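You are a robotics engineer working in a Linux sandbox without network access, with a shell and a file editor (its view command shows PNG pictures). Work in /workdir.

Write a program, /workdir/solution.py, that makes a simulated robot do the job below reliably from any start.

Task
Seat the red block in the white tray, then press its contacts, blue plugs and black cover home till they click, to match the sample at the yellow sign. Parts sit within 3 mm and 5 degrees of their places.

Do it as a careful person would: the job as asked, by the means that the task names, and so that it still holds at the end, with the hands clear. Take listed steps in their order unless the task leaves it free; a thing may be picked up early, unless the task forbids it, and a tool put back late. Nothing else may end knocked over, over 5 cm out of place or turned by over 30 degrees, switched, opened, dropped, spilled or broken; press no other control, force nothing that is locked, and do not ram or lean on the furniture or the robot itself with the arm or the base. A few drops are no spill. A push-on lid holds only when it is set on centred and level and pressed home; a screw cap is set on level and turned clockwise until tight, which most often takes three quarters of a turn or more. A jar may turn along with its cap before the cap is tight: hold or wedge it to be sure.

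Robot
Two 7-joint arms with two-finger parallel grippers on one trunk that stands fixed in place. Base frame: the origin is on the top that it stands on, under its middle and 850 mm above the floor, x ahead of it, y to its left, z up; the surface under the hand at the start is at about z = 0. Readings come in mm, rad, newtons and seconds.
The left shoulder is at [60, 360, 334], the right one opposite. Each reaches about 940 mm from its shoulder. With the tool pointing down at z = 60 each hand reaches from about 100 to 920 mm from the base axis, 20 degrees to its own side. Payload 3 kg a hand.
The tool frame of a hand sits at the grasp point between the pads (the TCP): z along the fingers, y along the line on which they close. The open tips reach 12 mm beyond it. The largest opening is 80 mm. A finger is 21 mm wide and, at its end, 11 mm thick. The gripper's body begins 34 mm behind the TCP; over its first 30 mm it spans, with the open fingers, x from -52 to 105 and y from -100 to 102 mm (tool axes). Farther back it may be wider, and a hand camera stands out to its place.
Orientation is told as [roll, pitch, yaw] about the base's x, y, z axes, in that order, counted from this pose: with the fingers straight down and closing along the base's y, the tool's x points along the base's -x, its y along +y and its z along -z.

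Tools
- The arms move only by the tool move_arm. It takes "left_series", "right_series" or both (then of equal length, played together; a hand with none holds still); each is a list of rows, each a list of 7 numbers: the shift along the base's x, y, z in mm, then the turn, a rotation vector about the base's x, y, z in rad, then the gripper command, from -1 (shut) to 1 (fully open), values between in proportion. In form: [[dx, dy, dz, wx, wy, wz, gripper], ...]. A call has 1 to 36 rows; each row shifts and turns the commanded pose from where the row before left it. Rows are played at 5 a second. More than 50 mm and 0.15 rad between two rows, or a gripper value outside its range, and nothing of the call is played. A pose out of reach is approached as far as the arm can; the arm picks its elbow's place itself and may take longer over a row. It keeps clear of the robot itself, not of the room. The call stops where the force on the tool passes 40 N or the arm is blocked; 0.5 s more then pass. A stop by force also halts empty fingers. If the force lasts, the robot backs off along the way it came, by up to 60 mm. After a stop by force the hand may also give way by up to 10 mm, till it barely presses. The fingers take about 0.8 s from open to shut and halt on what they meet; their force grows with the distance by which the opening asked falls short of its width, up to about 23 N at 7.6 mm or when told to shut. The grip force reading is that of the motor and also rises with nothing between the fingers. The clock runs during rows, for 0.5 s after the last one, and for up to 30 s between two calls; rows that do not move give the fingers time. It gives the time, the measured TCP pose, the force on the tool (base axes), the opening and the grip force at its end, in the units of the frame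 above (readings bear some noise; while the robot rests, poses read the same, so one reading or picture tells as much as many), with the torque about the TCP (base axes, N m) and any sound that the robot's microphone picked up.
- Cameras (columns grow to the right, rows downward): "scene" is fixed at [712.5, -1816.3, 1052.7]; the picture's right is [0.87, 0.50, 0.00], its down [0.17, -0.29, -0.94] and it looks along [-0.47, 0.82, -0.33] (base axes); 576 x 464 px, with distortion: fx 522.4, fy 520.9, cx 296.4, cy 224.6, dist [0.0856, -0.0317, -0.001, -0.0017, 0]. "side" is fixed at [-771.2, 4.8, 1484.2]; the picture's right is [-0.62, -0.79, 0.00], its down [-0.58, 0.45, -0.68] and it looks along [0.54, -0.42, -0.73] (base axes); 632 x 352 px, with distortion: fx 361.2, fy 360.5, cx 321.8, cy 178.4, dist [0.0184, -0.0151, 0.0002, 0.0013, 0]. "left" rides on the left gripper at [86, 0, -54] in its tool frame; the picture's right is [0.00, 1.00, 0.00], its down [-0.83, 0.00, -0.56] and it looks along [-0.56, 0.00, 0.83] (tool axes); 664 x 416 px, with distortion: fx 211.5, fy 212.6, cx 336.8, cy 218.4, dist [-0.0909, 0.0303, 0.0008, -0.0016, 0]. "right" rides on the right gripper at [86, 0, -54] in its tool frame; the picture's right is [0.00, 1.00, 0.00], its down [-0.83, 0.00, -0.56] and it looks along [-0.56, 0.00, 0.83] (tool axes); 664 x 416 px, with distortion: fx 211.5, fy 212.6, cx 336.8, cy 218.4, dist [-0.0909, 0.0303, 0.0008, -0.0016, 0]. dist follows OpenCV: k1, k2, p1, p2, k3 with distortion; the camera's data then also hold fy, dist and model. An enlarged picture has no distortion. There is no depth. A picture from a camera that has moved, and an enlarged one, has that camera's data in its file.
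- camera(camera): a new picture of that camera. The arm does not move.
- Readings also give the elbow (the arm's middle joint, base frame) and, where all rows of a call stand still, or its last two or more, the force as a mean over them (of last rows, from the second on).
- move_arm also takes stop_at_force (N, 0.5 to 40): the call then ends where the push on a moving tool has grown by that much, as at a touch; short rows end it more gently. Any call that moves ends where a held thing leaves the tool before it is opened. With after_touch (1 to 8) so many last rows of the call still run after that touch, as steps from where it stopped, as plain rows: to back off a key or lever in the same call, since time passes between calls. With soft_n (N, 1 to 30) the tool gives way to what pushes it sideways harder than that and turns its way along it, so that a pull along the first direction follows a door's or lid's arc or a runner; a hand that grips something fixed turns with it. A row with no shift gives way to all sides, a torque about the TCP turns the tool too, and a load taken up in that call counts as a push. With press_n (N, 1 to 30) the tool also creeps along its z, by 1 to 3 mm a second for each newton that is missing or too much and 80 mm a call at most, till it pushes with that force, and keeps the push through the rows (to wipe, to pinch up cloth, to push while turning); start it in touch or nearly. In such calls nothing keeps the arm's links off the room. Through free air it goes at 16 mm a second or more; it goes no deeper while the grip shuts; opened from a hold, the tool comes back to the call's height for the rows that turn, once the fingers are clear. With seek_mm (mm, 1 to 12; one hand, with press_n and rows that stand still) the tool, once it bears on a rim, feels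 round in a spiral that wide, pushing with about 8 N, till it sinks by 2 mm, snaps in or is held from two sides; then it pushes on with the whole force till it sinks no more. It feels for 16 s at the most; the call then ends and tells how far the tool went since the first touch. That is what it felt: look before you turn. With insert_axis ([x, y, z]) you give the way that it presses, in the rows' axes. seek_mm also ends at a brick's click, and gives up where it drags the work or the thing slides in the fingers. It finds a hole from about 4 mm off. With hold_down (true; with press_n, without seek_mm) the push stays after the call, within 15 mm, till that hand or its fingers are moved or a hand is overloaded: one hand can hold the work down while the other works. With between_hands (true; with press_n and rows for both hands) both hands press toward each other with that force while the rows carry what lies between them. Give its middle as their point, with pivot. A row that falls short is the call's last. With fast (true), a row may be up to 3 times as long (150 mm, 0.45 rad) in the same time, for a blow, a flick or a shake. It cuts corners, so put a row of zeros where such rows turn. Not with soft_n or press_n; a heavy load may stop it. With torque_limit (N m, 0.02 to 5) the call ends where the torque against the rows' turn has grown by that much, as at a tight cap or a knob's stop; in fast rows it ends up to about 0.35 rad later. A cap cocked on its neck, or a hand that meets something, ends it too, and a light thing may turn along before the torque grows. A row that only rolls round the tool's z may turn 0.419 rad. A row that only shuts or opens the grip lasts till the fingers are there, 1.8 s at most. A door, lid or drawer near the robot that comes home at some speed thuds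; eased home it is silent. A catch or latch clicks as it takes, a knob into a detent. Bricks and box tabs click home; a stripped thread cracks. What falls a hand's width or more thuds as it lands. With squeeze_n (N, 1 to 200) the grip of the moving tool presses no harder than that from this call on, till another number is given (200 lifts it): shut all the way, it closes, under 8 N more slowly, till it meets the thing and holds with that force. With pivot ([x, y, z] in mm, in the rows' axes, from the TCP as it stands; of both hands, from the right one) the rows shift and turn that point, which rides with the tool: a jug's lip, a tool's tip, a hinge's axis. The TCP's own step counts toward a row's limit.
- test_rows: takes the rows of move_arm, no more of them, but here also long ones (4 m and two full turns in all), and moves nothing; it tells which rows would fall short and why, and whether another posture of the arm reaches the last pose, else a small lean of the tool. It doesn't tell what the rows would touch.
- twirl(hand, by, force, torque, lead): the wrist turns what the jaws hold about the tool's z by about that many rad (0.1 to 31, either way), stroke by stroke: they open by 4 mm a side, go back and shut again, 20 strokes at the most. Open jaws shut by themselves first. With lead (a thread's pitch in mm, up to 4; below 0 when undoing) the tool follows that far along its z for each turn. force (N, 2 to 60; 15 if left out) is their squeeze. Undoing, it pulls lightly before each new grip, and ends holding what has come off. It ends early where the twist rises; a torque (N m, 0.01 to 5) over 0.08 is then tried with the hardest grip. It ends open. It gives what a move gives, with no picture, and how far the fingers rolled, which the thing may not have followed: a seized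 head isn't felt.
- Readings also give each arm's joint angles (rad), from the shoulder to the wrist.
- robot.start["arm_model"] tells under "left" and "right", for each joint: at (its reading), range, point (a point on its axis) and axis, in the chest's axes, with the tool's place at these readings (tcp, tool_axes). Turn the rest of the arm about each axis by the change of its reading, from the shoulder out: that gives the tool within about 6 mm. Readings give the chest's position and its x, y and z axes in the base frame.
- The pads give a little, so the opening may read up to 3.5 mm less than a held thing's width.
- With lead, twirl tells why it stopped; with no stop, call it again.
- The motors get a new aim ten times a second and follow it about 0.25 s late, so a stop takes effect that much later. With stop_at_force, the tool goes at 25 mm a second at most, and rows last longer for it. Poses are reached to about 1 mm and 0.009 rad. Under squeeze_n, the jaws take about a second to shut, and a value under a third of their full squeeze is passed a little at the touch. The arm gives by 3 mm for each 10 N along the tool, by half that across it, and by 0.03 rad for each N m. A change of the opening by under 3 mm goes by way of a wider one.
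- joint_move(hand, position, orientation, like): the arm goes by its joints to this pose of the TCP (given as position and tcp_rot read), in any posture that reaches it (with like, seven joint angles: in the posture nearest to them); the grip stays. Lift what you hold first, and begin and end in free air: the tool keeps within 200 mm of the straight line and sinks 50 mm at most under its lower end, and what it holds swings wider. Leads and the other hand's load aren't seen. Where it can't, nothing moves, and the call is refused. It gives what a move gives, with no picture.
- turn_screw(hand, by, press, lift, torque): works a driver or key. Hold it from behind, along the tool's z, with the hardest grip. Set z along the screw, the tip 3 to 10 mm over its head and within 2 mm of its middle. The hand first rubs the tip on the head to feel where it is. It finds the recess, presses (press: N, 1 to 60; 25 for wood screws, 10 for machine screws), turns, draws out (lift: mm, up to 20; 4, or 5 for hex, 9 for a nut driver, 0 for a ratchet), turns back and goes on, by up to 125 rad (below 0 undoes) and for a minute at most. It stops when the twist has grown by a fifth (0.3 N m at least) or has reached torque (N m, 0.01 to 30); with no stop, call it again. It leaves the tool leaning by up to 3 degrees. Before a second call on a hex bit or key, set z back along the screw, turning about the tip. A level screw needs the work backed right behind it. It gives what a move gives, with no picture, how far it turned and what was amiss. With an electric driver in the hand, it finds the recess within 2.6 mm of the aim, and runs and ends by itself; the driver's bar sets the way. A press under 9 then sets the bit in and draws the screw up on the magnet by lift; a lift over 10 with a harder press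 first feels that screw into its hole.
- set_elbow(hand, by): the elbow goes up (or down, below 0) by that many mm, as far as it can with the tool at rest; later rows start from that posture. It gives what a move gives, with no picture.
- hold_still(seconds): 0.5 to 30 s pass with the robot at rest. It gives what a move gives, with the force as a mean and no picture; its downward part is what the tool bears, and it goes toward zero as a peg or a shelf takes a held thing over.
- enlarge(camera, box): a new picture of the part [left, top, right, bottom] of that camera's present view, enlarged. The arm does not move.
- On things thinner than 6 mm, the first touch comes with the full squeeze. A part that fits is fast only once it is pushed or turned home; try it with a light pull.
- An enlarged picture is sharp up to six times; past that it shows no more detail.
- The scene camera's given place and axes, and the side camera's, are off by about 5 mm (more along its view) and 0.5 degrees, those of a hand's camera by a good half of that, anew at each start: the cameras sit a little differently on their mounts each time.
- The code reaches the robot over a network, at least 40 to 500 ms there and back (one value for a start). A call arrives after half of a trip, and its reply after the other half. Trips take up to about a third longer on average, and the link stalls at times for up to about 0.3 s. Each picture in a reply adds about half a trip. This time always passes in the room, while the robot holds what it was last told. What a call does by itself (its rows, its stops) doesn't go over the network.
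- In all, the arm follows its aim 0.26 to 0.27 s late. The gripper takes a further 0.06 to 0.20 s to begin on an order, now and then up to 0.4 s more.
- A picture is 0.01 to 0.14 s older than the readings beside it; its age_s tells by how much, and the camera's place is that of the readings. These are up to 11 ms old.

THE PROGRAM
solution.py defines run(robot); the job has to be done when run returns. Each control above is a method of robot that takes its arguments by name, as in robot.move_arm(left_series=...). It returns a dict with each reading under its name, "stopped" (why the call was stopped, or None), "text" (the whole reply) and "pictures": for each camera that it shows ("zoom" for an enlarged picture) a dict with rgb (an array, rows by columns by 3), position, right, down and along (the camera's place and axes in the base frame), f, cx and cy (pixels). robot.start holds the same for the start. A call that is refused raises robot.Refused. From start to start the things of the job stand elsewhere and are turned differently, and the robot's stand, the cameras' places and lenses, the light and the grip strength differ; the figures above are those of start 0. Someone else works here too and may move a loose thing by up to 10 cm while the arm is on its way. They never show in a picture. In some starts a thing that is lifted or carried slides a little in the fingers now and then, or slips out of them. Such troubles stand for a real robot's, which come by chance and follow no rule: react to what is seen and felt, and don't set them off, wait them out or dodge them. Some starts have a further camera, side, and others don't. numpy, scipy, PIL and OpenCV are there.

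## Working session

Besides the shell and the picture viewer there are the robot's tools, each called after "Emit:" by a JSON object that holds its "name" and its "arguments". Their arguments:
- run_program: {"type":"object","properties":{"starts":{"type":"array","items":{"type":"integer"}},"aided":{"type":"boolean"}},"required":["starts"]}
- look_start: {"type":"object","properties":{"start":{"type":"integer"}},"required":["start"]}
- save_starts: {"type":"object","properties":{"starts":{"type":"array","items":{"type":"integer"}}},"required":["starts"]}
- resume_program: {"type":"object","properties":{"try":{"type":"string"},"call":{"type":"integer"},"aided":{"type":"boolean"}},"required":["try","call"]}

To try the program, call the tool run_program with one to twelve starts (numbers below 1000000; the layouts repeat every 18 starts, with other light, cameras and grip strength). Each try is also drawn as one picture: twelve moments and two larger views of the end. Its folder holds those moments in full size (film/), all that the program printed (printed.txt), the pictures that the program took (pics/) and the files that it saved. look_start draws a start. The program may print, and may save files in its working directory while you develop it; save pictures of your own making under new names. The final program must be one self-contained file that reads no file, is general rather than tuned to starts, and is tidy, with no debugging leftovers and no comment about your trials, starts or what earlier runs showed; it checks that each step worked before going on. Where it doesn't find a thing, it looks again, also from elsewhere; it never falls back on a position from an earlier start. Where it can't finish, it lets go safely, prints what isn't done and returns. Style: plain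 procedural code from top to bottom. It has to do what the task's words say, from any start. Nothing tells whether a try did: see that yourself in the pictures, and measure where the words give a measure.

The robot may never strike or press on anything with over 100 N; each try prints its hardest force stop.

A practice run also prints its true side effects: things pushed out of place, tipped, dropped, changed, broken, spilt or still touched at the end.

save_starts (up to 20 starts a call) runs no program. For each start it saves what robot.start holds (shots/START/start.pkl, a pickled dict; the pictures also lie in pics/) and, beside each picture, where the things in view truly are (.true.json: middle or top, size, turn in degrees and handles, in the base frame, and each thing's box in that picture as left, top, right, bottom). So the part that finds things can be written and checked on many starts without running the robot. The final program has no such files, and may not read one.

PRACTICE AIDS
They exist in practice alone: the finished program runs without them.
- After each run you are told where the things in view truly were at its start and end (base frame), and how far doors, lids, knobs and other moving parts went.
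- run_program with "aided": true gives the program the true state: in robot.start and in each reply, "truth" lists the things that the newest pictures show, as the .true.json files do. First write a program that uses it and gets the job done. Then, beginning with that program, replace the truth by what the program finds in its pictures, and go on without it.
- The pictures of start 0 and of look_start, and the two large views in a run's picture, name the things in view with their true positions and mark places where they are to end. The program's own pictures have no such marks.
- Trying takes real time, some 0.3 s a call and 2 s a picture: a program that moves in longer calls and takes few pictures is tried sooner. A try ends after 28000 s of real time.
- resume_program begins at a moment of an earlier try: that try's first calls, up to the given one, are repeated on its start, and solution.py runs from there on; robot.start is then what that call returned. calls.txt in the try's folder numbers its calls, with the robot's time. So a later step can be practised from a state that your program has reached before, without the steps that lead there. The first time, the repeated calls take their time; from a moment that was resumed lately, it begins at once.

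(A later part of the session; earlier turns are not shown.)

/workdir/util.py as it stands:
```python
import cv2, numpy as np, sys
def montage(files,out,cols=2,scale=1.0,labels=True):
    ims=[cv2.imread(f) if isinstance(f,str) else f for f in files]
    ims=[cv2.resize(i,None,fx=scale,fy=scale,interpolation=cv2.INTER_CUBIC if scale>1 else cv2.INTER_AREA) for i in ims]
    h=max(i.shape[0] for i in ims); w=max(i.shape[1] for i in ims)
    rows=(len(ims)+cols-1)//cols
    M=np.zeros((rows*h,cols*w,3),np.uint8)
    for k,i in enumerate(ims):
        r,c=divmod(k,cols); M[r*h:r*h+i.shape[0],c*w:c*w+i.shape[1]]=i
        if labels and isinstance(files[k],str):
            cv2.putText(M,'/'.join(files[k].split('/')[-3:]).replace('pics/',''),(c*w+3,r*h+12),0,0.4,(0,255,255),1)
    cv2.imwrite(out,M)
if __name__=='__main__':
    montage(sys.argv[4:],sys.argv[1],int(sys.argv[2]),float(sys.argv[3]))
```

Emit:
{"name": "run_program", "arguments": {"starts": [5001,5002,5003,5004,5005,5006,5007,5008,5009,5010,5011,5012], "aided": false}}

```text
start 5001: the program ran to its end; ended at 503 s after 318 calls; force stops 0; side effects: none; picture: runs/035_start5001/film.png
truly, at the start (base frame, mm): white tray middle [456.0, 52.0, 12.0], turned 140.0 degrees; red block middle [578.0, -87.0, 12.0], turned -147.0 degrees; silver contact middle [461.0, -178.0, 21.0], turned -90.0 degrees; silver contact middle [545.0, -36.0, 21.0], turned 41.0 degrees; blue plug middle [319.0, -58.0, 19.0], turned -55.0 degrees; silver contact middle [391.0, -59.0, 25.0], turned 135.0 degrees; silver contact middle [322.0, 98.0, 21.0], turned -61.0 degrees; gold contact middle [483.0, -68.0, 21.0], turned -89.0 degrees; black cover middle [345.0, 172.0, 10.0], turned -59.0 degrees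; hopper lid middle [539.0, -470.0, 140.0], turned to -0.0 degrees (shut 0.0, open 112.0); contact rack middle [357.0, -25.0, 10.0], turned 135.0 degrees; backlight button middle [653.0, -455.0, 34.0], slid to -0.0 (shut 0.0, open 4.0)
truly, at the end (base frame, mm): white tray middle [452.0, 48.0, 12.0], turned 140.0 degrees; red block middle [452.0, 48.0, 27.0], turned 140.0 degrees; silver contact middle [454.0, 30.0, 44.0], turned -160.0 degrees; gold contact middle [415.0, 62.0, 44.0], turned 85.0 degrees; silver contact middle [489.0, 34.0, 44.0], turned 63.0 degrees; blue plug middle [431.0, 81.0, 42.0], turned -9.0 degrees; blue plug middle [473.0, 14.0, 42.0], turned 136.0 degrees; silver contact middle [450.0, 65.0, 44.0], turned 140.0 degrees; silver contact middle [435.0, 46.0, 44.0], turned -85.0 degrees; gold contact middle [470.0, 49.0, 44.0], turned 22.0 degrees; black cover middle [452.0, 48.0, 40.0], turned -40.0 degrees; hopper lid middle [539.0, -470.0, 140.0], turned to -0.0 degrees (shut 0.0, open 112.0); backlight button middle [653.0, -455.0, 34.0], slid to -0.0 (shut 0.0, open 4.0)
truly, parts that move: hopper lid turns from 0 (shut) to 112 (open) degrees: -0 at the start, -0 to -0 on the way, -0 at the end; backlight button slides from 0 (shut) to 4 (open) mm: -0 at the start, -0 to -0 on the way, -0 at the end
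block: it did not go into the pocket
Done.

start 5002: the program ran to its end; ended at 409 s after 271 calls; force stops 0; side effects: none; picture: runs/035_start5002/film.png
truly, at the start (base frame, mm): white tray middle [483.0, 66.0, 12.0], turned 50.0 degrees; red block middle [599.0, -35.0, 12.0], turned -157.0 degrees; silver contact middle [508.0, -125.0, 21.0], turned 49.0 degrees; silver contact middle [435.0, -89.0, 21.0], turned 163.0 degrees; silver contact middle [525.0, -3.0, 21.0], turned 51.0 degrees; silver contact middle [372.0, -28.0, 21.0], turned -1.0 degrees; gold contact middle [461.0, 164.0, 21.0], turned 15.0 degrees; black cover middle [341.0, 226.0, 10.0], turned -49.0 degrees; hopper lid middle [574.0, -434.0, 140.0], turned to -0.0 degrees (shut 0.0, open 112.0); backlight button middle [688.0, -420.0, 34.0], slid to -0.0 (shut 0.0, open 4.0); straight pin middle [486.0, -536.0, 110.0], turned 21.0 degrees; contact rack middle [392.0, 11.0, 10.0], turned 135.0 degrees
truly, at the end (base frame, mm): white tray middle [483.0, 66.0, 12.0], turned 50.0 degrees; red block middle [483.0, 67.0, 27.0], turned 50.0 degrees; silver contact middle [466.0, 65.0, 44.0], turned 146.0 degrees; gold contact middle [498.0, 104.0, 44.0], turned 140.0 degrees; silver contact middle [501.0, 69.0, 44.0], turned 168.0 degrees; blue plug middle [450.0, 46.0, 42.0], turned -17.0 degrees; blue plug middle [517.0, 88.0, 42.0], turned 113.0 degrees; silver contact middle [469.0, 30.0, 44.0], turned 63.0 degrees; silver contact middle [482.0, 85.0, 44.0], turned -12.0 degrees; gold contact middle [485.0, 49.0, 44.0], turned -83.0 degrees; black cover middle [483.0, 67.0, 40.0], turned -130.0 degrees; hopper lid middle [574.0, -434.0, 140.0], turned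 to -0.0 degrees (shut 0.0, open 112.0); backlight button middle [688.0, -420.0, 34.0], slid to -0.0 (shut 0.0, open 4.0)
truly, parts that move: hopper lid turns from 0 (shut) to 112 (open) degrees: -0 at the start, -0 to -0 on the way, -0 at the end; backlight button slides from 0 (shut) to 4 (open) mm: -0 at the start, -0 to -0 on the way, -0 at the end
Done.

start 5003: the program ran to its end; ended at 514 s after 253 calls; force stops 0; side effects: none; picture: runs/035_start5003/film.png
truly, at the start (base frame, mm): white tray middle [477.0, -71.0, 12.0], turned 135.0 degrees; red block middle [632.0, -219.0, 12.0], turned -179.0 degrees; silver contact middle [485.0, -210.0, 21.0], turned -84.0 degrees; gold contact middle [386.0, -201.0, 21.0], turned -110.0 degrees; silver contact middle [473.0, -159.0, 21.0], turned 44.0 degrees; blue plug middle [275.0, 51.0, 19.0], turned 22.0 degrees; silver contact middle [340.0, -159.0, 21.0], turned -148.0 degrees; silver contact middle [421.0, -112.0, 21.0], turned 25.0 degrees; gold contact middle [385.0, -76.0, 21.0], turned 132.0 degrees; black cover middle [378.0, 21.0, 10.0], turned -146.0 degrees; hopper lid middle [539.0, -540.0, 140.0], turned to -0.0 degrees (shut 0.0, open 112.0); contact rack middle [357.0, -95.0, 10.0], turned 135.0 degrees; backlight button middle [653.0, -526.0, 34.0], slid to -0.0 (shut 0.0, open 4.0)
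truly, at the end (base frame, mm): white tray middle [477.0, -71.0, 12.0], turned 135.0 degrees; red block middle [477.0, -70.0, 27.0], turned 135.0 degrees; silver contact middle [459.0, -70.0, 44.0], turned -41.0 degrees; gold contact middle [441.0, -53.0, 44.0], turned -64.0 degrees; silver contact middle [477.0, -88.0, 44.0], turned 44.0 degrees; blue plug middle [459.0, -35.0, 42.0], turned -41.0 degrees; blue plug middle [495.0, -105.0, 42.0], turned -7.0 degrees; silver contact middle [512.0, -87.0, 44.0], turned -147.0 degrees; silver contact middle [476.0, -52.0, 44.0], turned 101.0 degrees; gold contact middle [494.0, -70.0, 44.0], turned -154.0 degrees; black cover middle [477.0, -70.0, 40.0], turned -44.0 degrees; hopper lid middle [539.0, -540.0, 140.0], turned to -0.0 degrees (shut 0.0, open 112.0); backlight button middle [653.0, -526.0, 34.0], slid to -0.0 (shut 0.0, open 4.0)
truly, parts that move: hopper lid turns from 0 (shut) to 112 (open) degrees: -0 at the start, -0 to -0 on the way, -0 at the end; backlight button slides from 0 (shut) to 4 (open) mm: -0 at the start, -0 to -0 on the way, -0 at the end
Done.

start 5004: the program ran to its end; ended at 1558 s after 1009 calls; force stops 0; side effects: none; picture: runs/035_start5004/film.png
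truly, at the start (base frame, mm): white tray middle [415.0, 71.0, 12.0], turned -27.0 degrees; red block middle [563.0, -60.0, 12.0], turned -141.0 degrees; silver contact middle [505.0, -178.0, 21.0], turned 174.0 degrees; gold contact middle [323.0, -94.0, 21.0], turned 111.0 degrees; silver contact middle [414.0, -81.0, 25.0], turned 135.0 degrees; blue plug middle [254.0, 2.0, 19.0], turned -114.0 degrees; blue plug middle [207.0, 88.0, 19.0], turned 80.0 degrees; silver contact middle [478.0, -161.0, 21.0], turned 143.0 degrees; silver contact middle [401.0, -129.0, 21.0], turned 100.0 degrees; gold contact middle [254.0, 98.0, 21.0], turned -19.0 degrees; black cover middle [306.0, 226.0, 10.0], turned -55.0 degrees; hopper lid middle [539.0, -470.0, 140.0], turned to -0.0 degrees (shut 0.0, open 112.0); backlight button middle [653.0, -455.0, 34.0], slid to -0.0 (shut 0.0, open 4.0); contact rack middle [357.0, -25.0, 10.0], turned 135.0 degrees
truly, at the end (base frame, mm): white tray middle [415.0, 71.0, 12.0], turned -27.0 degrees; red block middle [415.0, 72.0, 27.0], turned -27.0 degrees; silver contact middle [505.0, -178.0, 21.0], turned 174.0 degrees; gold contact middle [323.0, -94.0, 21.0], turned 111.0 degrees; silver contact middle [414.0, -81.0, 25.0], turned 135.0 degrees; blue plug middle [254.0, 2.0, 19.0], turned -114.0 degrees; blue plug middle [207.0, 88.0, 19.0], turned 80.0 degrees; silver contact middle [478.0, -161.0, 21.0], turned 143.0 degrees; silver contact middle [401.0, -129.0, 21.0], turned 100.0 degrees; gold contact middle [254.0, 98.0, 21.0], turned -19.0 degrees; black cover middle [306.0, 226.0, 10.0], turned -55.0 degrees; hopper lid middle [539.0, -470.0, 140.0], turned to -0.0 degrees (shut 0.0, open 112.0); backlight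 button middle [653.0, -455.0, 34.0], slid to -0.0 (shut 0.0, open 4.0)
truly, parts that move: hopper lid turns from 0 (shut) to 112 (open) degrees: -0 at the start, -0 to -0 on the way, -0 at the end; backlight button slides from 0 (shut) to 4 (open) mm: -0 at the start, -0 to -0 on the way, -0 at the end
check the camera
silver pin 1: the tray's marks were not seen well enough to check the camera
gold pin 2: the tray's marks were not seen well enough to check the camera
gold pin 2: the tray's marks were not seen well enough to check the camera
gold pin 2: the tray's marks were not seen well enough to check the camera
gold pin 2: the tray's marks were not seen well enough to check the camera
gold pin 2: the tray's marks were not seen well enough to check the camera
gold pin 2: the tray's marks were not seen well enough to check the camera
silver pin 3: the tray's marks were not seen well enough to check the camera
silver pin 3: the tray's marks were not seen well enough to check the camera
silver pin 3: the tray's marks were not seen well enough to check the camera
silver pin 3: the tray's marks were not seen well enough to check the camera
silver pin 3: the tray's marks were not seen well enough to check the camera
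silver pin 3: the tray's marks were not seen well enough to check the camera
silver pin 6: the tray's marks were not seen well enough to check the camera
silver pin 6: the tray's marks were not seen well enough to check the camera
silver pin 6: the tray's marks were not seen well enough to check the camera
silver pin 6: the tray's marks were not seen well enough to check the camera
silver pin 6: the tray's marks were not seen well enough to check the camera
silver pin 6: the tray's marks were not seen well enough to check the camera
silver pin 7: the tray's marks were not seen well enough to check the camera
silver pin 7: the tray's marks were not seen well enough to check the camera
silver pin 7: the tray's marks were not seen well enough to check the camera
silver pin 7: the tray's marks were not seen well enough to check the camera
silver pin 7: the tray's marks were not seen well enough to check the camera
silver pin 7: the tray's marks were not seen well enough to check the camera
gold pin 8: the tray's marks were not seen well enough to check the camera
gold pin 8: the tray's marks were not seen well enough to check the camera
gold pin 8: the tray's marks were not seen well enough to check the camera
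gold pin 8: the tray's marks were not seen well enough to check the camera
gold pin 8: the tray's marks were not seen well enough to check the camera
gold pin 8: the tray's marks were not seen well enough to check the camera
Not done: silver pin 1, gold pin 2, silver pin 3, silver pin 6, silver pin 7, gold pin 8, blue pin 4, blue pin 5, cover

start 5005: the program ran to its end; ended at 384 s after 258 calls; force stops 0; side effects: none; picture: runs/035_start5005/film.png
truly, at the start (base frame, mm): white tray middle [491.0, -1.0, 12.0], turned 114.0 degrees; red block middle [571.0, -137.0, 12.0], turned -131.0 degrees; silver contact middle [436.0, -154.0, 21.0], turned -136.0 degrees; gold contact middle [388.0, 56.0, 21.0], turned -79.0 degrees; silver contact middle [283.0, -126.0, 21.0], turned 35.0 degrees; blue plug middle [264.0, 0.0, 19.0], turned -1.0 degrees; blue plug middle [218.0, -68.0, 19.0], turned 19.0 degrees; silver contact middle [379.0, -122.0, 21.0], turned 56.0 degrees; silver contact middle [310.0, -26.0, 21.0], turned 38.0 degrees; gold contact middle [331.0, 66.0, 21.0], turned -34.0 degrees; black cover middle [332.0, 140.0, 10.0], turned -135.0 degrees; hopper lid middle [539.0, -470.0, 140.0], turned to -0.0 degrees (shut 0.0, open 112.0); backlight button middle [653.0, -455.0, 34.0], slid to -0.0 (shut 0.0, open 4.0); contact rack middle [357.0, -25.0, 10.0], turned 135.0 degrees
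truly, at the end (base frame, mm): white tray middle [491.0, -1.0, 12.0], turned 114.0 degrees; red block middle [491.0, -1.0, 27.0], turned 115.0 degrees; silver contact middle [518.0, -29.0, 44.0], turned -125.0 degrees; gold contact middle [464.0, 28.0, 44.0], turned -69.0 degrees; silver contact middle [498.0, 16.0, 44.0], turned 57.0 degrees; blue plug middle [496.0, -40.0, 42.0], turned -4.0 degrees; blue plug middle [487.0, 39.0, 42.0], turned -45.0 degrees; silver contact middle [475.0, 6.0, 44.0], turned 94.0 degrees; silver contact middle [485.0, -17.0, 44.0], turned 16.0 degrees; gold contact middle [508.0, -7.0, 44.0], turned -54.0 degrees; black cover middle [491.0, -1.0, 40.0], turned -65.0 degrees; hopper lid middle [539.0, -470.0, 140.0], turned to -0.0 degrees (shut 0.0, open 112.0); backlight button middle [653.0, -455.0, 34.0], slid to -0.0 (shut 0.0, open 4.0)
truly, parts that move: hopper lid turns from 0 (shut) to 112 (open) degrees: -0 at the start, -0 to -0 on the way, -0 at the end; backlight button slides from 0 (shut) to 4 (open) mm: -0 at the start, -0 to -0 on the way, -0 at the end
cover: it did not go over the pins
Done.

start 5006: the program ran to its end; ended at 412 s after 264 calls; force stops 0; side effects: none; picture: runs/035_start5006/film.png
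truly, at the start (base frame, mm): white tray middle [450.0, 45.0, 12.0], turned -54.0 degrees; red block middle [592.0, -177.0, 12.0], turned -95.0 degrees; silver contact middle [528.0, -90.0, 21.0], turned -160.0 degrees; gold contact middle [356.0, -89.0, 21.0], turned 135.0 degrees; silver contact middle [364.0, 23.0, 21.0], turned 28.0 degrees; blue plug middle [183.0, 77.0, 19.0], turned -86.0 degrees; silver contact middle [447.0, -168.0, 21.0], turned -50.0 degrees; silver contact middle [407.0, -145.0, 21.0], turned -12.0 degrees; gold contact middle [277.0, -85.0, 21.0], turned 133.0 degrees; black cover middle [336.0, 127.0, 10.0], turned -133.0 degrees; hopper lid middle [539.0, -470.0, 140.0], turned to -0.0 degrees (shut 0.0, open 112.0); backlight button middle [653.0, -455.0, 34.0], slid to -0.0 (shut 0.0, open 4.0); straight pin middle [451.0, -572.0, 110.0], turned 21.0 degrees; bent pin middle [419.0, -556.0, 110.0], turned 45.0 degrees; straight pin middle [430.0, -572.0, 110.0], turned 72.0 degrees; straight pin middle [423.0, -571.0, 110.0], turned 73.0 degrees
truly, at the end (base frame, mm): white tray middle [450.0, 45.0, 12.0], turned -54.0 degrees; red block middle [450.0, 45.0, 27.0], turned -54.0 degrees; silver contact middle [453.0, 62.0, 44.0], turned 136.0 degrees; gold contact middle [433.0, 48.0, 44.0], turned -144.0 degrees; silver contact middle [468.0, 42.0, 44.0], turned 63.0 degrees; blue plug middle [462.0, 7.0, 42.0], turned -168.0 degrees; blue plug middle [439.0, 83.0, 42.0], turned -109.0 degrees; silver contact middle [418.0, 68.0, 44.0], turned -30.0 degrees; silver contact middle [448.0, 27.0, 44.0], turned 23.0 degrees; gold contact middle [483.0, 22.0, 44.0], turned 123.0 degrees; black cover middle [450.0, 45.0, 40.0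], turned -54.0 degrees; hopper lid middle [539.0, -470.0, 140.0], turned to -0.0 degrees (shut 0.0, open 112.0); backlight button middle [653.0, -455.0, 34.0], slid to -0.0 (shut 0.0, open 4.0)
truly, parts that move: hopper lid turns from 0 (shut) to 112 (open) degrees: -0 at the start, -0 to -0 on the way, -0 at the end; backlight button slides from 0 (shut) to 4 (open) mm: -0 at the start, -0 to -0 on the way, -0 at the end
Done.

start 5007: the program ran to its end; ended at 422 s after 263 calls; force stops 0; side effects: none; picture: runs/035_start5007/film.png
truly, at the start (base frame, mm): white tray middle [448.0, 63.0, 12.0], turned 141.0 degrees; red block middle [569.0, -93.0, 12.0], turned 81.0 degrees; silver contact middle [371.0, -142.0, 21.0], turned 174.0 degrees; gold contact middle [504.0, -35.0, 21.0], turned -54.0 degrees; silver contact middle [454.0, -44.0, 21.0], turned -135.0 degrees; blue plug middle [290.0, 56.0, 19.0], turned -87.0 degrees; blue plug middle [333.0, 198.0, 19.0], turned 163.0 degrees; silver contact middle [407.0, -162.0, 21.0], turned 88.0 degrees; gold contact middle [373.0, -80.0, 24.0], turned -155.0 degrees; black cover middle [348.0, 129.0, 10.0], turned -135.0 degrees; contact rack middle [397.0, -72.0, 10.0], turned 138.0 degrees; hopper lid middle [539.0, -470.0, 140.0], turned to -0.0 degrees (shut 0.0, open 112.0); backlight button middle [653.0, -455.0, 34.0], slid to -0.0 (shut 0.0, open 4.0)
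truly, at the end (base frame, mm): white tray middle [448.0, 63.0, 12.0], turned 141.0 degrees; red block middle [449.0, 64.0, 27.0], turned 141.0 degrees; silver contact middle [451.0, 46.0, 44.0], turned 103.0 degrees; gold contact middle [466.0, 66.0, 44.0], turned 25.0 degrees; silver contact middle [486.0, 50.0, 44.0], turned -129.0 degrees; blue plug middle [427.0, 97.0, 42.0], turned -140.0 degrees; blue plug middle [470.0, 30.0, 42.0], turned 123.0 degrees; silver contact middle [447.0, 81.0, 44.0], turned 123.0 degrees; silver contact middle [431.0, 62.0, 44.0], turned -80.0 degrees; gold contact middle [412.0, 77.0, 44.0], turned -103.0 degrees; black cover middle [449.0, 64.0, 40.0], turned -38.0 degrees; hopper lid middle [539.0, -470.0, 140.0], turned to -0.0 degrees (shut 0.0, open 112.0); backlight button middle [653.0, -455.0, 34.0], slid to -0.0 (shut 0.0, open 4.0)
truly, parts that move: hopper lid turns from 0 (shut) to 112 (open) degrees: -0 at the start, -0 to -0 on the way, -0 at the end; backlight button slides from 0 (shut) to 4 (open) mm: -0 at the start, -0 to -0 on the way, -0 at the end
Done.

start 5008: the program ran to its end; ended at 552 s after 303 calls; force stops 0; side effects: none; picture: runs/035_start5008/film.png
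truly, at the start (base frame, mm): white tray middle [350.0, -232.0, 12.0], turned 167.0 degrees; red block middle [346.0, -447.0, 12.0], turned 77.0 degrees; silver contact middle [250.0, -343.0, 21.0], turned -62.0 degrees; gold contact middle [149.0, -70.0, 21.0], turned 9.0 degrees; silver contact middle [394.0, -351.0, 21.0], turned -26.0 degrees; blue plug middle [194.0, -92.0, 19.0], turned 66.0 degrees; blue plug middle [170.0, -12.0, 19.0], turned -164.0 degrees; silver contact middle [176.0, -261.0, 21.0], turned 126.0 degrees; silver contact middle [183.0, -163.0, 6.0], turned -94.0 degrees; gold contact middle [267.0, -115.0, 21.0], turned 86.0 degrees; black cover middle [362.0, -63.0, 10.0], turned 27.0 degrees; hopper lid middle [49.0, -613.0, 140.0], turned to -0.0 degrees (shut 0.0, open 112.0); backlight button middle [140.0, -683.0, 34.0], slid to -0.0 (shut 0.0, open 4.0); contact rack middle [235.0, -170.0, 10.0], turned 90.0 degrees
truly, at the end (base frame, mm): white tray middle [350.0, -232.0, 12.0], turned 167.0 degrees; red block middle [350.0, -232.0, 27.0], turned 168.0 degrees; silver contact middle [336.0, -242.0, 44.0], turned 14.0 degrees; gold contact middle [366.0, -223.0, 44.0], turned -47.0 degrees; silver contact middle [341.0, -218.0, 44.0], turned 7.0 degrees; blue plug middle [317.0, -212.0, 42.0], turned 52.0 degrees; blue plug middle [384.0, -253.0, 42.0], turned 124.0 degrees; silver contact middle [390.0, -228.0, 44.0], turned 160.0 degrees; silver contact middle [360.0, -247.0, 44.0], turned -46.0 degrees; gold contact middle [311.0, -237.0, 44.0], turned 73.0 degrees; black cover middle [350.0, -232.0, 40.0], turned -12.0 degrees; hand press ram middle [470.0, 820.0, 153.0], slid to 0.0 (shut 0.0, open 22.0); steel stud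 middle [655.0, 770.0, 31.0], slid to 0.0 (shut 0.0, open 6.0)
truly, parts that move: hopper lid turns from 0 (shut) to 112 (open) degrees: -0 at the start, -0 to -0 on the way, -0 at the end; backlight button slides from 0 (shut) to 4 (open) mm: -0 at the start, -0 to -0 on the way, -0 at the end; steel stud slides from 0 (shut) to 6 (open) mm: 0 at the start, 0 to 0 on the way, 0 at the end; hand press ram slides from 0 (shut) to 22 (open) mm: 0 at the start, 0 to 0 on the way, 0 at the end
Done.

start 5009: the program ran to its end; ended at 399 s after 268 calls; force stops 0; side effects: none; picture: runs/035_start5009/film.png
truly, at the start (base frame, mm): white tray middle [465.0, 61.0, 12.0], turned 132.0 degrees; red block middle [574.0, -87.0, 12.0], turned 4.0 degrees; silver contact middle [358.0, -185.0, 21.0], turned 128.0 degrees; gold contact middle [392.0, 32.0, 21.0], turned -87.0 degrees; silver contact middle [438.0, -13.0, 21.0], turned -102.0 degrees; blue plug middle [254.0, -81.0, 19.0], turned -124.0 degrees; blue plug middle [177.0, -5.0, 19.0], turned 88.0 degrees; silver contact middle [300.0, -79.0, 21.0], turned 57.0 degrees; silver contact middle [377.0, -134.0, 21.0], turned -173.0 degrees; gold contact middle [357.0, 56.0, 21.0], turned -123.0 degrees; black cover middle [343.0, 138.0, 10.0], turned -124.0 degrees; hopper lid middle [539.0, -470.0, 140.0], turned to -0.0 degrees (shut 0.0, open 112.0); contact rack middle [357.0, -25.0, 10.0], turned 135.0 degrees; backlight button middle [653.0, -455.0, 34.0], slid to -0.0 (shut 0.0, open 4.0)
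truly, at the end (base frame, mm): white tray middle [465.0, 61.0, 12.0], turned 132.0 degrees; red block middle [465.0, 61.0, 27.0], turned 132.0 degrees; silver contact middle [466.0, 79.0, 44.0], turned 134.0 degrees; gold contact middle [483.0, 60.0, 44.0], turned -1.0 degrees; silver contact middle [500.0, 42.0, 44.0], turned -105.0 degrees; blue plug middle [481.0, 25.0, 42.0], turned -173.0 degrees; blue plug middle [450.0, 97.0, 42.0], turned -21.0 degrees; silver contact middle [448.0, 62.0, 44.0], turned 38.0 degrees; silver contact middle [465.0, 43.0, 44.0], turned 117.0 degrees; gold contact middle [431.0, 81.0, 44.0], turned -126.0 degrees; black cover middle [465.0, 61.0, 40.0], turned -48.0 degrees; hopper lid middle [539.0, -470.0, 140.0], turned to -0.0 degrees (shut 0.0, open 112.0); backlight button middle [653.0, -455.0, 34.0], slid to -0.0 (shut 0.0, open 4.0)
truly, parts that move: hopper lid turns from 0 (shut) to 112 (open) degrees: -0 at the start, -0 to -0 on the way, -0 at the end; backlight button slides from 0 (shut) to 4 (open) mm: -0 at the start, -0 to -0 on the way, -0 at the end
Done.

start 5010: the program ran to its end; ended at 471 s after 297 calls; force stops 0; side effects: none; picture: runs/035_start5010/film.png
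truly, at the start (base frame, mm): white tray middle [434.0, 26.0, 12.0], turned 134.0 degrees; red block middle [558.0, -118.0, 12.0], turned -121.0 degrees; silver contact middle [432.0, -179.0, 21.0], turned -151.0 degrees; silver contact middle [244.0, -97.0, 21.0], turned 31.0 degrees; silver contact middle [356.0, -174.0, 21.0], turned 145.0 degrees; silver contact middle [516.0, -56.0, 21.0], turned -82.0 degrees; gold contact middle [334.0, -85.0, 21.0], turned 11.0 degrees; black cover middle [338.0, 121.0, 10.0], turned -125.0 degrees; hopper lid middle [539.0, -470.0, 140.0], turned to -0.0 degrees (shut 0.0, open 112.0); backlight button middle [653.0, -455.0, 34.0], slid to -0.0 (shut 0.0, open 4.0); straight pin middle [451.0, -572.0, 110.0], turned 21.0 degrees; bent pin middle [419.0, -556.0, 110.0], turned 45.0 degrees; straight pin middle [439.0, -568.0, 110.0], turned 63.0 degrees; straight pin middle [430.0, -572.0, 110.0], turned 72.0 degrees; straight pin middle [423.0, -571.0, 110.0], turned 73.0 degrees; straight pin middle [415.0, -567.0, 110.0], turned 100.0 degrees
truly, at the end (base frame, mm): white tray middle [434.0, 26.0, 12.0], turned 134.0 degrees; red block middle [434.0, 27.0, 27.0], turned 134.0 degrees; silver contact middle [417.0, 27.0, 44.0], turned -137.0 degrees; gold contact middle [400.0, 45.0, 44.0], turned -162.0 degrees; silver contact middle [435.0, 45.0, 44.0], turned 45.0 degrees; blue plug middle [418.0, 63.0, 42.0], turned 134.0 degrees; blue plug middle [451.0, -9.0, 42.0], turned 14.0 degrees; silver contact middle [434.0, 9.0, 44.0], turned 67.0 degrees; silver contact middle [469.0, 8.0, 44.0], turned -72.0 degrees; gold contact middle [452.0, 27.0, 44.0], turned 82.0 degrees; black cover middle [434.0, 27.0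, 40.0], turned -46.0 degrees; hopper lid middle [539.0, -470.0, 140.0], turned to -0.0 degrees (shut 0.0, open 112.0); backlight button middle [653.0, -455.0, 34.0], slid to -0.0 (shut 0.0, open 4.0)
truly, parts that move: hopper lid turns from 0 (shut) to 112 (open) degrees: -0 at the start, -0 to -0 on the way, -0 at the end; backlight button slides from 0 (shut) to 4 (open) mm: -0 at the start, -0 to -0 on the way, -0 at the end
cover: it did not go over the pins
cover: it did not go over the pins
Done.

start 5011: the program ran to its end; ended at 515 s after 303 calls; force stops 0; side effects: none; picture: runs/035_start5011/film.png
truly, at the start (base frame, mm): white tray middle [524.0, -23.0, 12.0], turned 122.0 degrees; red block middle [635.0, -147.0, 12.0], turned 13.0 degrees; silver contact middle [459.0, -191.0, 21.0], turned -90.0 degrees; gold contact middle [441.0, -60.0, 21.0], turned -73.0 degrees; silver contact middle [483.0, -95.0, 21.0], turned 18.0 degrees; blue plug middle [232.0, 10.0, 19.0], turned 96.0 degrees; blue plug middle [378.0, 50.0, 19.0], turned -143.0 degrees; silver contact middle [406.0, -139.0, 21.0], turned 75.0 degrees; silver contact middle [284.0, -91.0, 21.0], turned -110.0 degrees; black cover middle [355.0, 130.0, 10.0], turned 75.0 degrees; hopper lid middle [574.0, -505.0, 140.0], turned to -0.0 degrees (shut 0.0, open 112.0); backlight button middle [688.0, -490.0, 34.0], slid to -0.0 (shut 0.0, open 4.0); contact rack middle [392.0, -60.0, 10.0], turned 135.0 degrees
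truly, at the end (base frame, mm): white tray middle [524.0, -23.0, 12.0], turned 122.0 degrees; red block middle [525.0, -23.0, 27.0], turned 122.0 degrees; silver contact middle [555.0, -48.0, 44.0], turned -88.0 degrees; gold contact middle [494.0, 2.0, 44.0], turned 4.0 degrees; silver contact middle [529.0, -6.0, 44.0], turned 64.0 degrees; blue plug middle [515.0, 16.0, 42.0], turned 85.0 degrees; blue plug middle [534.0, -61.0, 42.0], turned -152.0 degrees; silver contact middle [508.0, -19.0, 44.0], turned -163.0 degrees; silver contact middle [521.0, -40.0, 44.0], turned 165.0 degrees; gold contact middle [542.0, -27.0, 44.0], turned -137.0 degrees; black cover middle [525.0, -23.0, 40.0], turned 123.0 degrees; hopper lid middle [574.0, -505.0, 140.0], turned to -0.0 degrees (shut 0.0, open 112.0); backlight button middle [688.0, -490.0, 34.0], slid to -0.0 (shut 0.0, open 4.0)
truly, parts that move: hopper lid turns from 0 (shut) to 112 (open) degrees: -0 at the start, -0 to -0 on the way, -0 at the end; backlight button slides from 0 (shut) to 4 (open) mm: -0 at the start, -0 to -0 on the way, -0 at the end
cover: it is no longer where it was
Done.

start 5012: the program ran to its end; ended at 375 s after 247 calls; force stops 0; side effects: none; picture: runs/035_start5012/film.png
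truly, at the start (base frame, mm): white tray middle [499.0, 71.0, 12.0], turned 135.0 degrees; red block middle [594.0, -57.0, 12.0], turned -81.0 degrees; silver contact middle [539.0, -159.0, 21.0], turned 14.0 degrees; gold contact middle [330.0, -106.0, 21.0], turned 122.0 degrees; silver contact middle [463.0, -120.0, 21.0], turned -15.0 degrees; blue plug middle [386.0, 120.0, 19.0], turned -151.0 degrees; blue plug middle [324.0, -16.0, 19.0], turned -74.0 degrees; silver contact middle [449.0, 22.0, 21.0], turned 10.0 degrees; silver contact middle [548.0, -118.0, 21.0], turned -48.0 degrees; gold contact middle [355.0, 100.0, 21.0], turned -110.0 degrees; black cover middle [350.0, 222.0, 10.0], turned 123.0 degrees; hopper lid middle [574.0, -434.0, 140.0], turned to -0.0 degrees (shut 0.0, open 112.0); backlight button middle [688.0, -420.0, 34.0], slid to -0.0 (shut 0.0, open 4.0); bent pin middle [455.0, -521.0, 110.0], turned 45.0 degrees; straight pin middle [486.0, -536.0, 110.0], turned 21.0 degrees; straight pin middle [466.0, -536.0, 110.0], turned 72.0 degrees
truly, at the end (base frame, mm): white tray middle [499.0, 71.0, 12.0], turned 135.0 degrees; red block middle [498.0, 71.0, 27.0], turned 135.0 degrees; silver contact middle [498.0, 89.0, 44.0], turned 59.0 degrees; gold contact middle [516.0, 71.0, 44.0], turned -133.0 degrees; silver contact middle [498.0, 53.0, 44.0], turned -90.0 degrees; blue plug middle [481.0, 106.0, 42.0], turned 164.0 degrees; blue plug middle [516.0, 36.0, 42.0], turned -74.0 degrees; silver contact middle [481.0, 71.0, 44.0], turned 34.0 degrees; silver contact middle [533.0, 53.0, 44.0], turned -34.0 degrees; gold contact middle [463.0, 89.0, 44.0], turned -2.0 degrees; black cover middle [498.0, 71.0, 40.0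], turned 135.0 degrees; hopper lid middle [574.0, -434.0, 140.0], turned to -0.0 degrees (shut 0.0, open 112.0); backlight button middle [688.0, -420.0, 34.0], slid to -0.0 (shut 0.0, open 4.0)
truly, parts that move: hopper lid turns from 0 (shut) to 112 (open) degrees: -0 at the start, -0 to -0 on the way, -0 at the end; backlight button slides from 0 (shut) to 4 (open) mm: -0 at the start, -0 to -0 on the way, -0 at the end
Done.
```

```bash
cd /workdir; head -5 runs/035_start5004/printed.txt; ls runs/035_start5004/pics | head -40 | tr '\n' ' '; ls runs/035_start5004/pics | wc -l; sed -n 1,110p runs/035_start5004/calls.txt | grep -v "test_rows" | tr '\n' ';' | cut -c1-2500; cat dev.py
```

```text
moving the cover aside: the tray's marks were not seen well enough to check the camera
moving the cover aside: the tray's marks were not seen well enough to check the camera
moving the cover aside: the tray's marks were not seen well enough to check the camera
moving the cover aside: the tray's marks were not seen well enough to check the camera
moving the cover aside: the tray's marks were not seen well enough to check the camera
000_left.json 000_left.png 000_right.json 000_right.png 000_scene.json 000_scene.png 000_side.json 000_side.png 005_zoom.json 005_zoom.png 009_zoom.json 009_zoom.png 013_zoom.json 013_zoom.png 016_zoom.json 016_zoom.png 020_zoom.json 020_zoom.png 023_zoom.json 023_zoom.png 027_zoom.json 027_zoom.png 030_zoom.json 030_zoom.png 034_zoom.json 034_zoom.png 038_zoom.json 038_zoom.png 042_zoom.json 042_zoom.png 046_zoom.json 046_zoom.png 049_zoom.json 049_zoom.png 053_zoom.json 053_zoom.png 061_zoom.json 061_zoom.png 064_zoom.json 064_zoom.png 672
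1 3.3 s move_arm;3 5.9 s move_arm;4 6.0 s enlarge;6 13.0 s move_arm;7 13.2 s enlarge;9 19.6 s move_arm;10 19.7 s enlarge;12 23.1 s move_arm;13 23.2 s enlarge;15 25.2 s move_arm;16 25.4 s enlarge;18 30.1 s move_arm;19 30.3 s enlarge;21 32.7 s move_arm;22 32.9 s enlarge;24 35.2 s move_arm;25 35.3 s enlarge;27 37.7 s move_arm;28 37.9 s enlarge;30 67.9 s move_arm;31 68.1 s enlarge;33 71.5 s move_arm;34 71.7 s enlarge;36 77.1 s move_arm;37 77.2 s enlarge;39 78.8 s move_arm;40 79.0 s enlarge;42 87.3 s move_arm;43 87.5 s enlarge;44 90.0 s move_arm;45 91.8 s move_arm;47 97.2 s move_arm;48 99.0 s move_arm;49 99.1 s enlarge;51 101.8 s move_arm;52 101.9 s enlarge;53 104.3 s move_arm;54 105.9 s move_arm;55 108.1 s move_arm;56 109.1 s move_arm;58 112.3 s move_arm;59 112.5 s enlarge;61 114.1 s move_arm;62 114.2 s enlarge;64 118.2 s move_arm;65 118.3 s enlarge;67 119.9 s move_arm;68 120.1 s enlarge;69 127.6 s set_elbow;70 134.4 s move_arm;72 140.5 s move_arm;73 140.7 s enlarge;75 147.2 s move_arm;76 147.4 s enlarge;78 150.8 s move_arm;79 150.9 s enlarge;81 152.9 s move_arm;82 153.0 s enlarge;84 158.6 s move_arm;85 158.8 s enlarge;87 165.2 s move_arm;88 165.4 s enlarge;90 169.2 s move_arm;91 169.3 s enlarge;93 171.4 s move_arm;94 171.6 s enlarge;96 177.5 s move_arm;97 177.6 s enlarge;99 184.1 s move_arm;100 184.2 s enlarge;102 187.8 s move_arm;103 187.9 s enlarge;105 189.9 s move_arm;106 190.0 s enlarge;108 196.2 s move_arm;109 196.3 s enlarge;
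import numpy as np,cv2,pickle,time,glob,sys
src=''.join(open(f).read() for f in sorted(glob.glob('/workdir/src/*.py')))
exec(compile(src,'src','exec'))
from util import montage
np.set_printoptions(precision=2,suppress=True,linewidth=200)
def pics_of(run):
    d=(glob.glob(f'/workdir/runs/{run}')+glob.glob(f'/workdir/runs/{run}*'))[0]; return [dict(p,rgb=cv2.imdecode(p['rgb'],1)) if p['rgb'].ndim<3 else p for p in pickle.load(open(d+'/pics.pkl','rb'))]
def ready(p):
    rgb=p['rgb'].astype(np.float32); return dict(p,rgb=rgb,edges=edge_field(rgb,max(1.1,0.6*p['sharp'])))
def draw(pic,edges,k=1,im=None,col=(0,255,0)):
    if im is None: im=cv2.resize(pic['rgb'].astype(np.uint8)[...,::-1],None,fx=k,fy=k,interpolation=cv2.INTER_CUBIC)
    P,T,w=edges; ok=(w>0)&in_view(dict(pic,load=[]),P)
    for u in project(pic,P[ok]): cv2.circle(im,tuple(((u+0.5)*k-0.5).round().astype(int)),1 if k>1 else 0,col,-1)
    return im
def show(ims,cols=2,scale=1.0):
    import os
    if os.path.exists('/tmp/m.png'): os.remove('/tmp/m.png')
    montage([np.ascontiguousarray(i['rgb'][...,::-1]).astype(np.uint8) if isinstance(i,dict) else i for i in ims],'/tmp/m.png',cols,scale)
if __name__=='__main__':
    P=pics_of(sys.argv[1]); show([P[int(i)] for i in sys.argv[2:]])
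```

```bash
cd /workdir && ls && wc -l src/*.py && md5sum final.py solution.py && cat runs/035_start5004/printed.txt | head -50
```

```text
an1.py
an2.py
an3.py
an4.py
an5.py
base.py
body.py
cal.pkl
ctx.py
data.py
dbg.py
dev.py
e1.py
e10.py
e11.py
e12.py
e13.py
e14.py
e15.py
e16.py
e17.py
e18.py
e19.py
e2.py
e20.py
e3.py
e4.py
e5.py
e6.py
e7.py
e8.py
e9.py
elb.py
final.py
mk.sh
pics
rep.py
runs
shots
solution.py
src
src_022
src_026
src_027
src_032
src_034
src_v1
src_v2
start0
sub.py
summ.py
t1.py
t10.py
t11.py
t12.py
t13.py
t14.py
t15.py
t16.py
t17.py
t18.py
t19.py
t2.py
t20.py
t21.py
t22.py
t23.py
t24.py
t25.py
t26.py
t27.py
t28.py
t29.py
t3.py
t30.py
t31.py
t4.py
t5.py
t6.py
t7.py
t8.py
t9.py
test_block.py
test_rescue.py
util.py
x1.py
x2.py
x3.py
x4.py
x5.py
x6.py
x7.py
  207 src/a_head.py
  265 src/b_vision.py
  115 src/c_pins.py
  234 src/d_motion.py
  302 src/e_look.py
  566 src/f_skills.py
 1689 total
4434147a633801fa43eeec50a5ca64f7  final.py
4434147a633801fa43eeec50a5ca64f7  solution.py
moving the cover aside: the tray's marks were not seen well enough to check the camera
moving the cover aside: the tray's marks were not seen well enough to check the camera
moving the cover aside: the tray's marks were not seen well enough to check the camera
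moving the cover aside: the tray's marks were not seen well enough to check the camera
moving the cover aside: the tray's marks were not seen well enough to check the camera
moving the cover aside: the tray's marks were not seen well enough to check the camera
silver pin 1: the tray's marks were not seen well enough to check the camera
silver pin 1: the tray's marks were not seen well enough to check the camera
silver pin 1: the tray's marks were not seen well enough to check the camera
silver pin 1: the tray's marks were not seen well enough to check the camera
silver pin 1: the tray's marks were not seen well enough to check the camera
silver pin 1: the tray's marks were not seen well enough to check the camera
gold pin 2: the tray's marks were not seen well enough to check the camera
gold pin 2: the tray's marks were not seen well enough to check the camera
gold pin 2: the tray's marks were not seen well enough to check the camera
gold pin 2: the tray's marks were not seen well enough to check the camera
gold pin 2: the tray's marks were not seen well enough to check the camera
gold pin 2: the tray's marks were not seen well enough to check the camera
silver pin 3: the tray's marks were not seen well enough to check the camera
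silver pin 3: the tray's marks were not seen well enough to check the camera
silver pin 3: the tray's marks were not seen well enough to check the camera
silver pin 3: the tray's marks were not seen well enough to check the camera
silver pin 3: the tray's marks were not seen well enough to check the camera
silver pin 3: the tray's marks were not seen well enough to check the camera
silver pin 6: the tray's marks were not seen well enough to check the camera
silver pin 6: the tray's marks were not seen well enough to check the camera
silver pin 6: the tray's marks were not seen well enough to check the camera
silver pin 6: the tray's marks were not seen well enough to check the camera
silver pin 6: the tray's marks were not seen well enough to check the camera
silver pin 6: the tray's marks were not seen well enough to check the camera
silver pin 7: the tray's marks were not seen well enough to check the camera
silver pin 7: the tray's marks were not seen well enough to check the camera
silver pin 7: the tray's marks were not seen well enough to check the camera
silver pin 7: the tray's marks were not seen well enough to check the camera
silver pin 7: the tray's marks were not seen well enough to check the camera
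silver pin 7: the tray's marks were not seen well enough to check the camera
gold pin 8: the tray's marks were not seen well enough to check the camera
gold pin 8: the tray's marks were not seen well enough to check the camera
gold pin 8: the tray's marks were not seen well enough to check the camera
gold pin 8: the tray's marks were not seen well enough to check the camera
gold pin 8: the tray's marks were not seen well enough to check the camera
gold pin 8: the tray's marks were not seen well enough to check the camera
silver pin 1: the tray's marks were not seen well enough to check the camera
silver pin 1: the tray's marks were not seen well enough to check the camera
silver pin 1: the tray's marks were not seen well enough to check the camera
silver pin 1: the tray's marks were not seen well enough to check the camera
silver pin 1: the tray's marks were not seen well enough to check the camera
silver pin 1: the tray's marks were not seen well enough to check the camera
gold pin 2: the tray's marks were not seen well enough to check the camera
gold pin 2: the tray's marks were not seen well enough to check the camera
```

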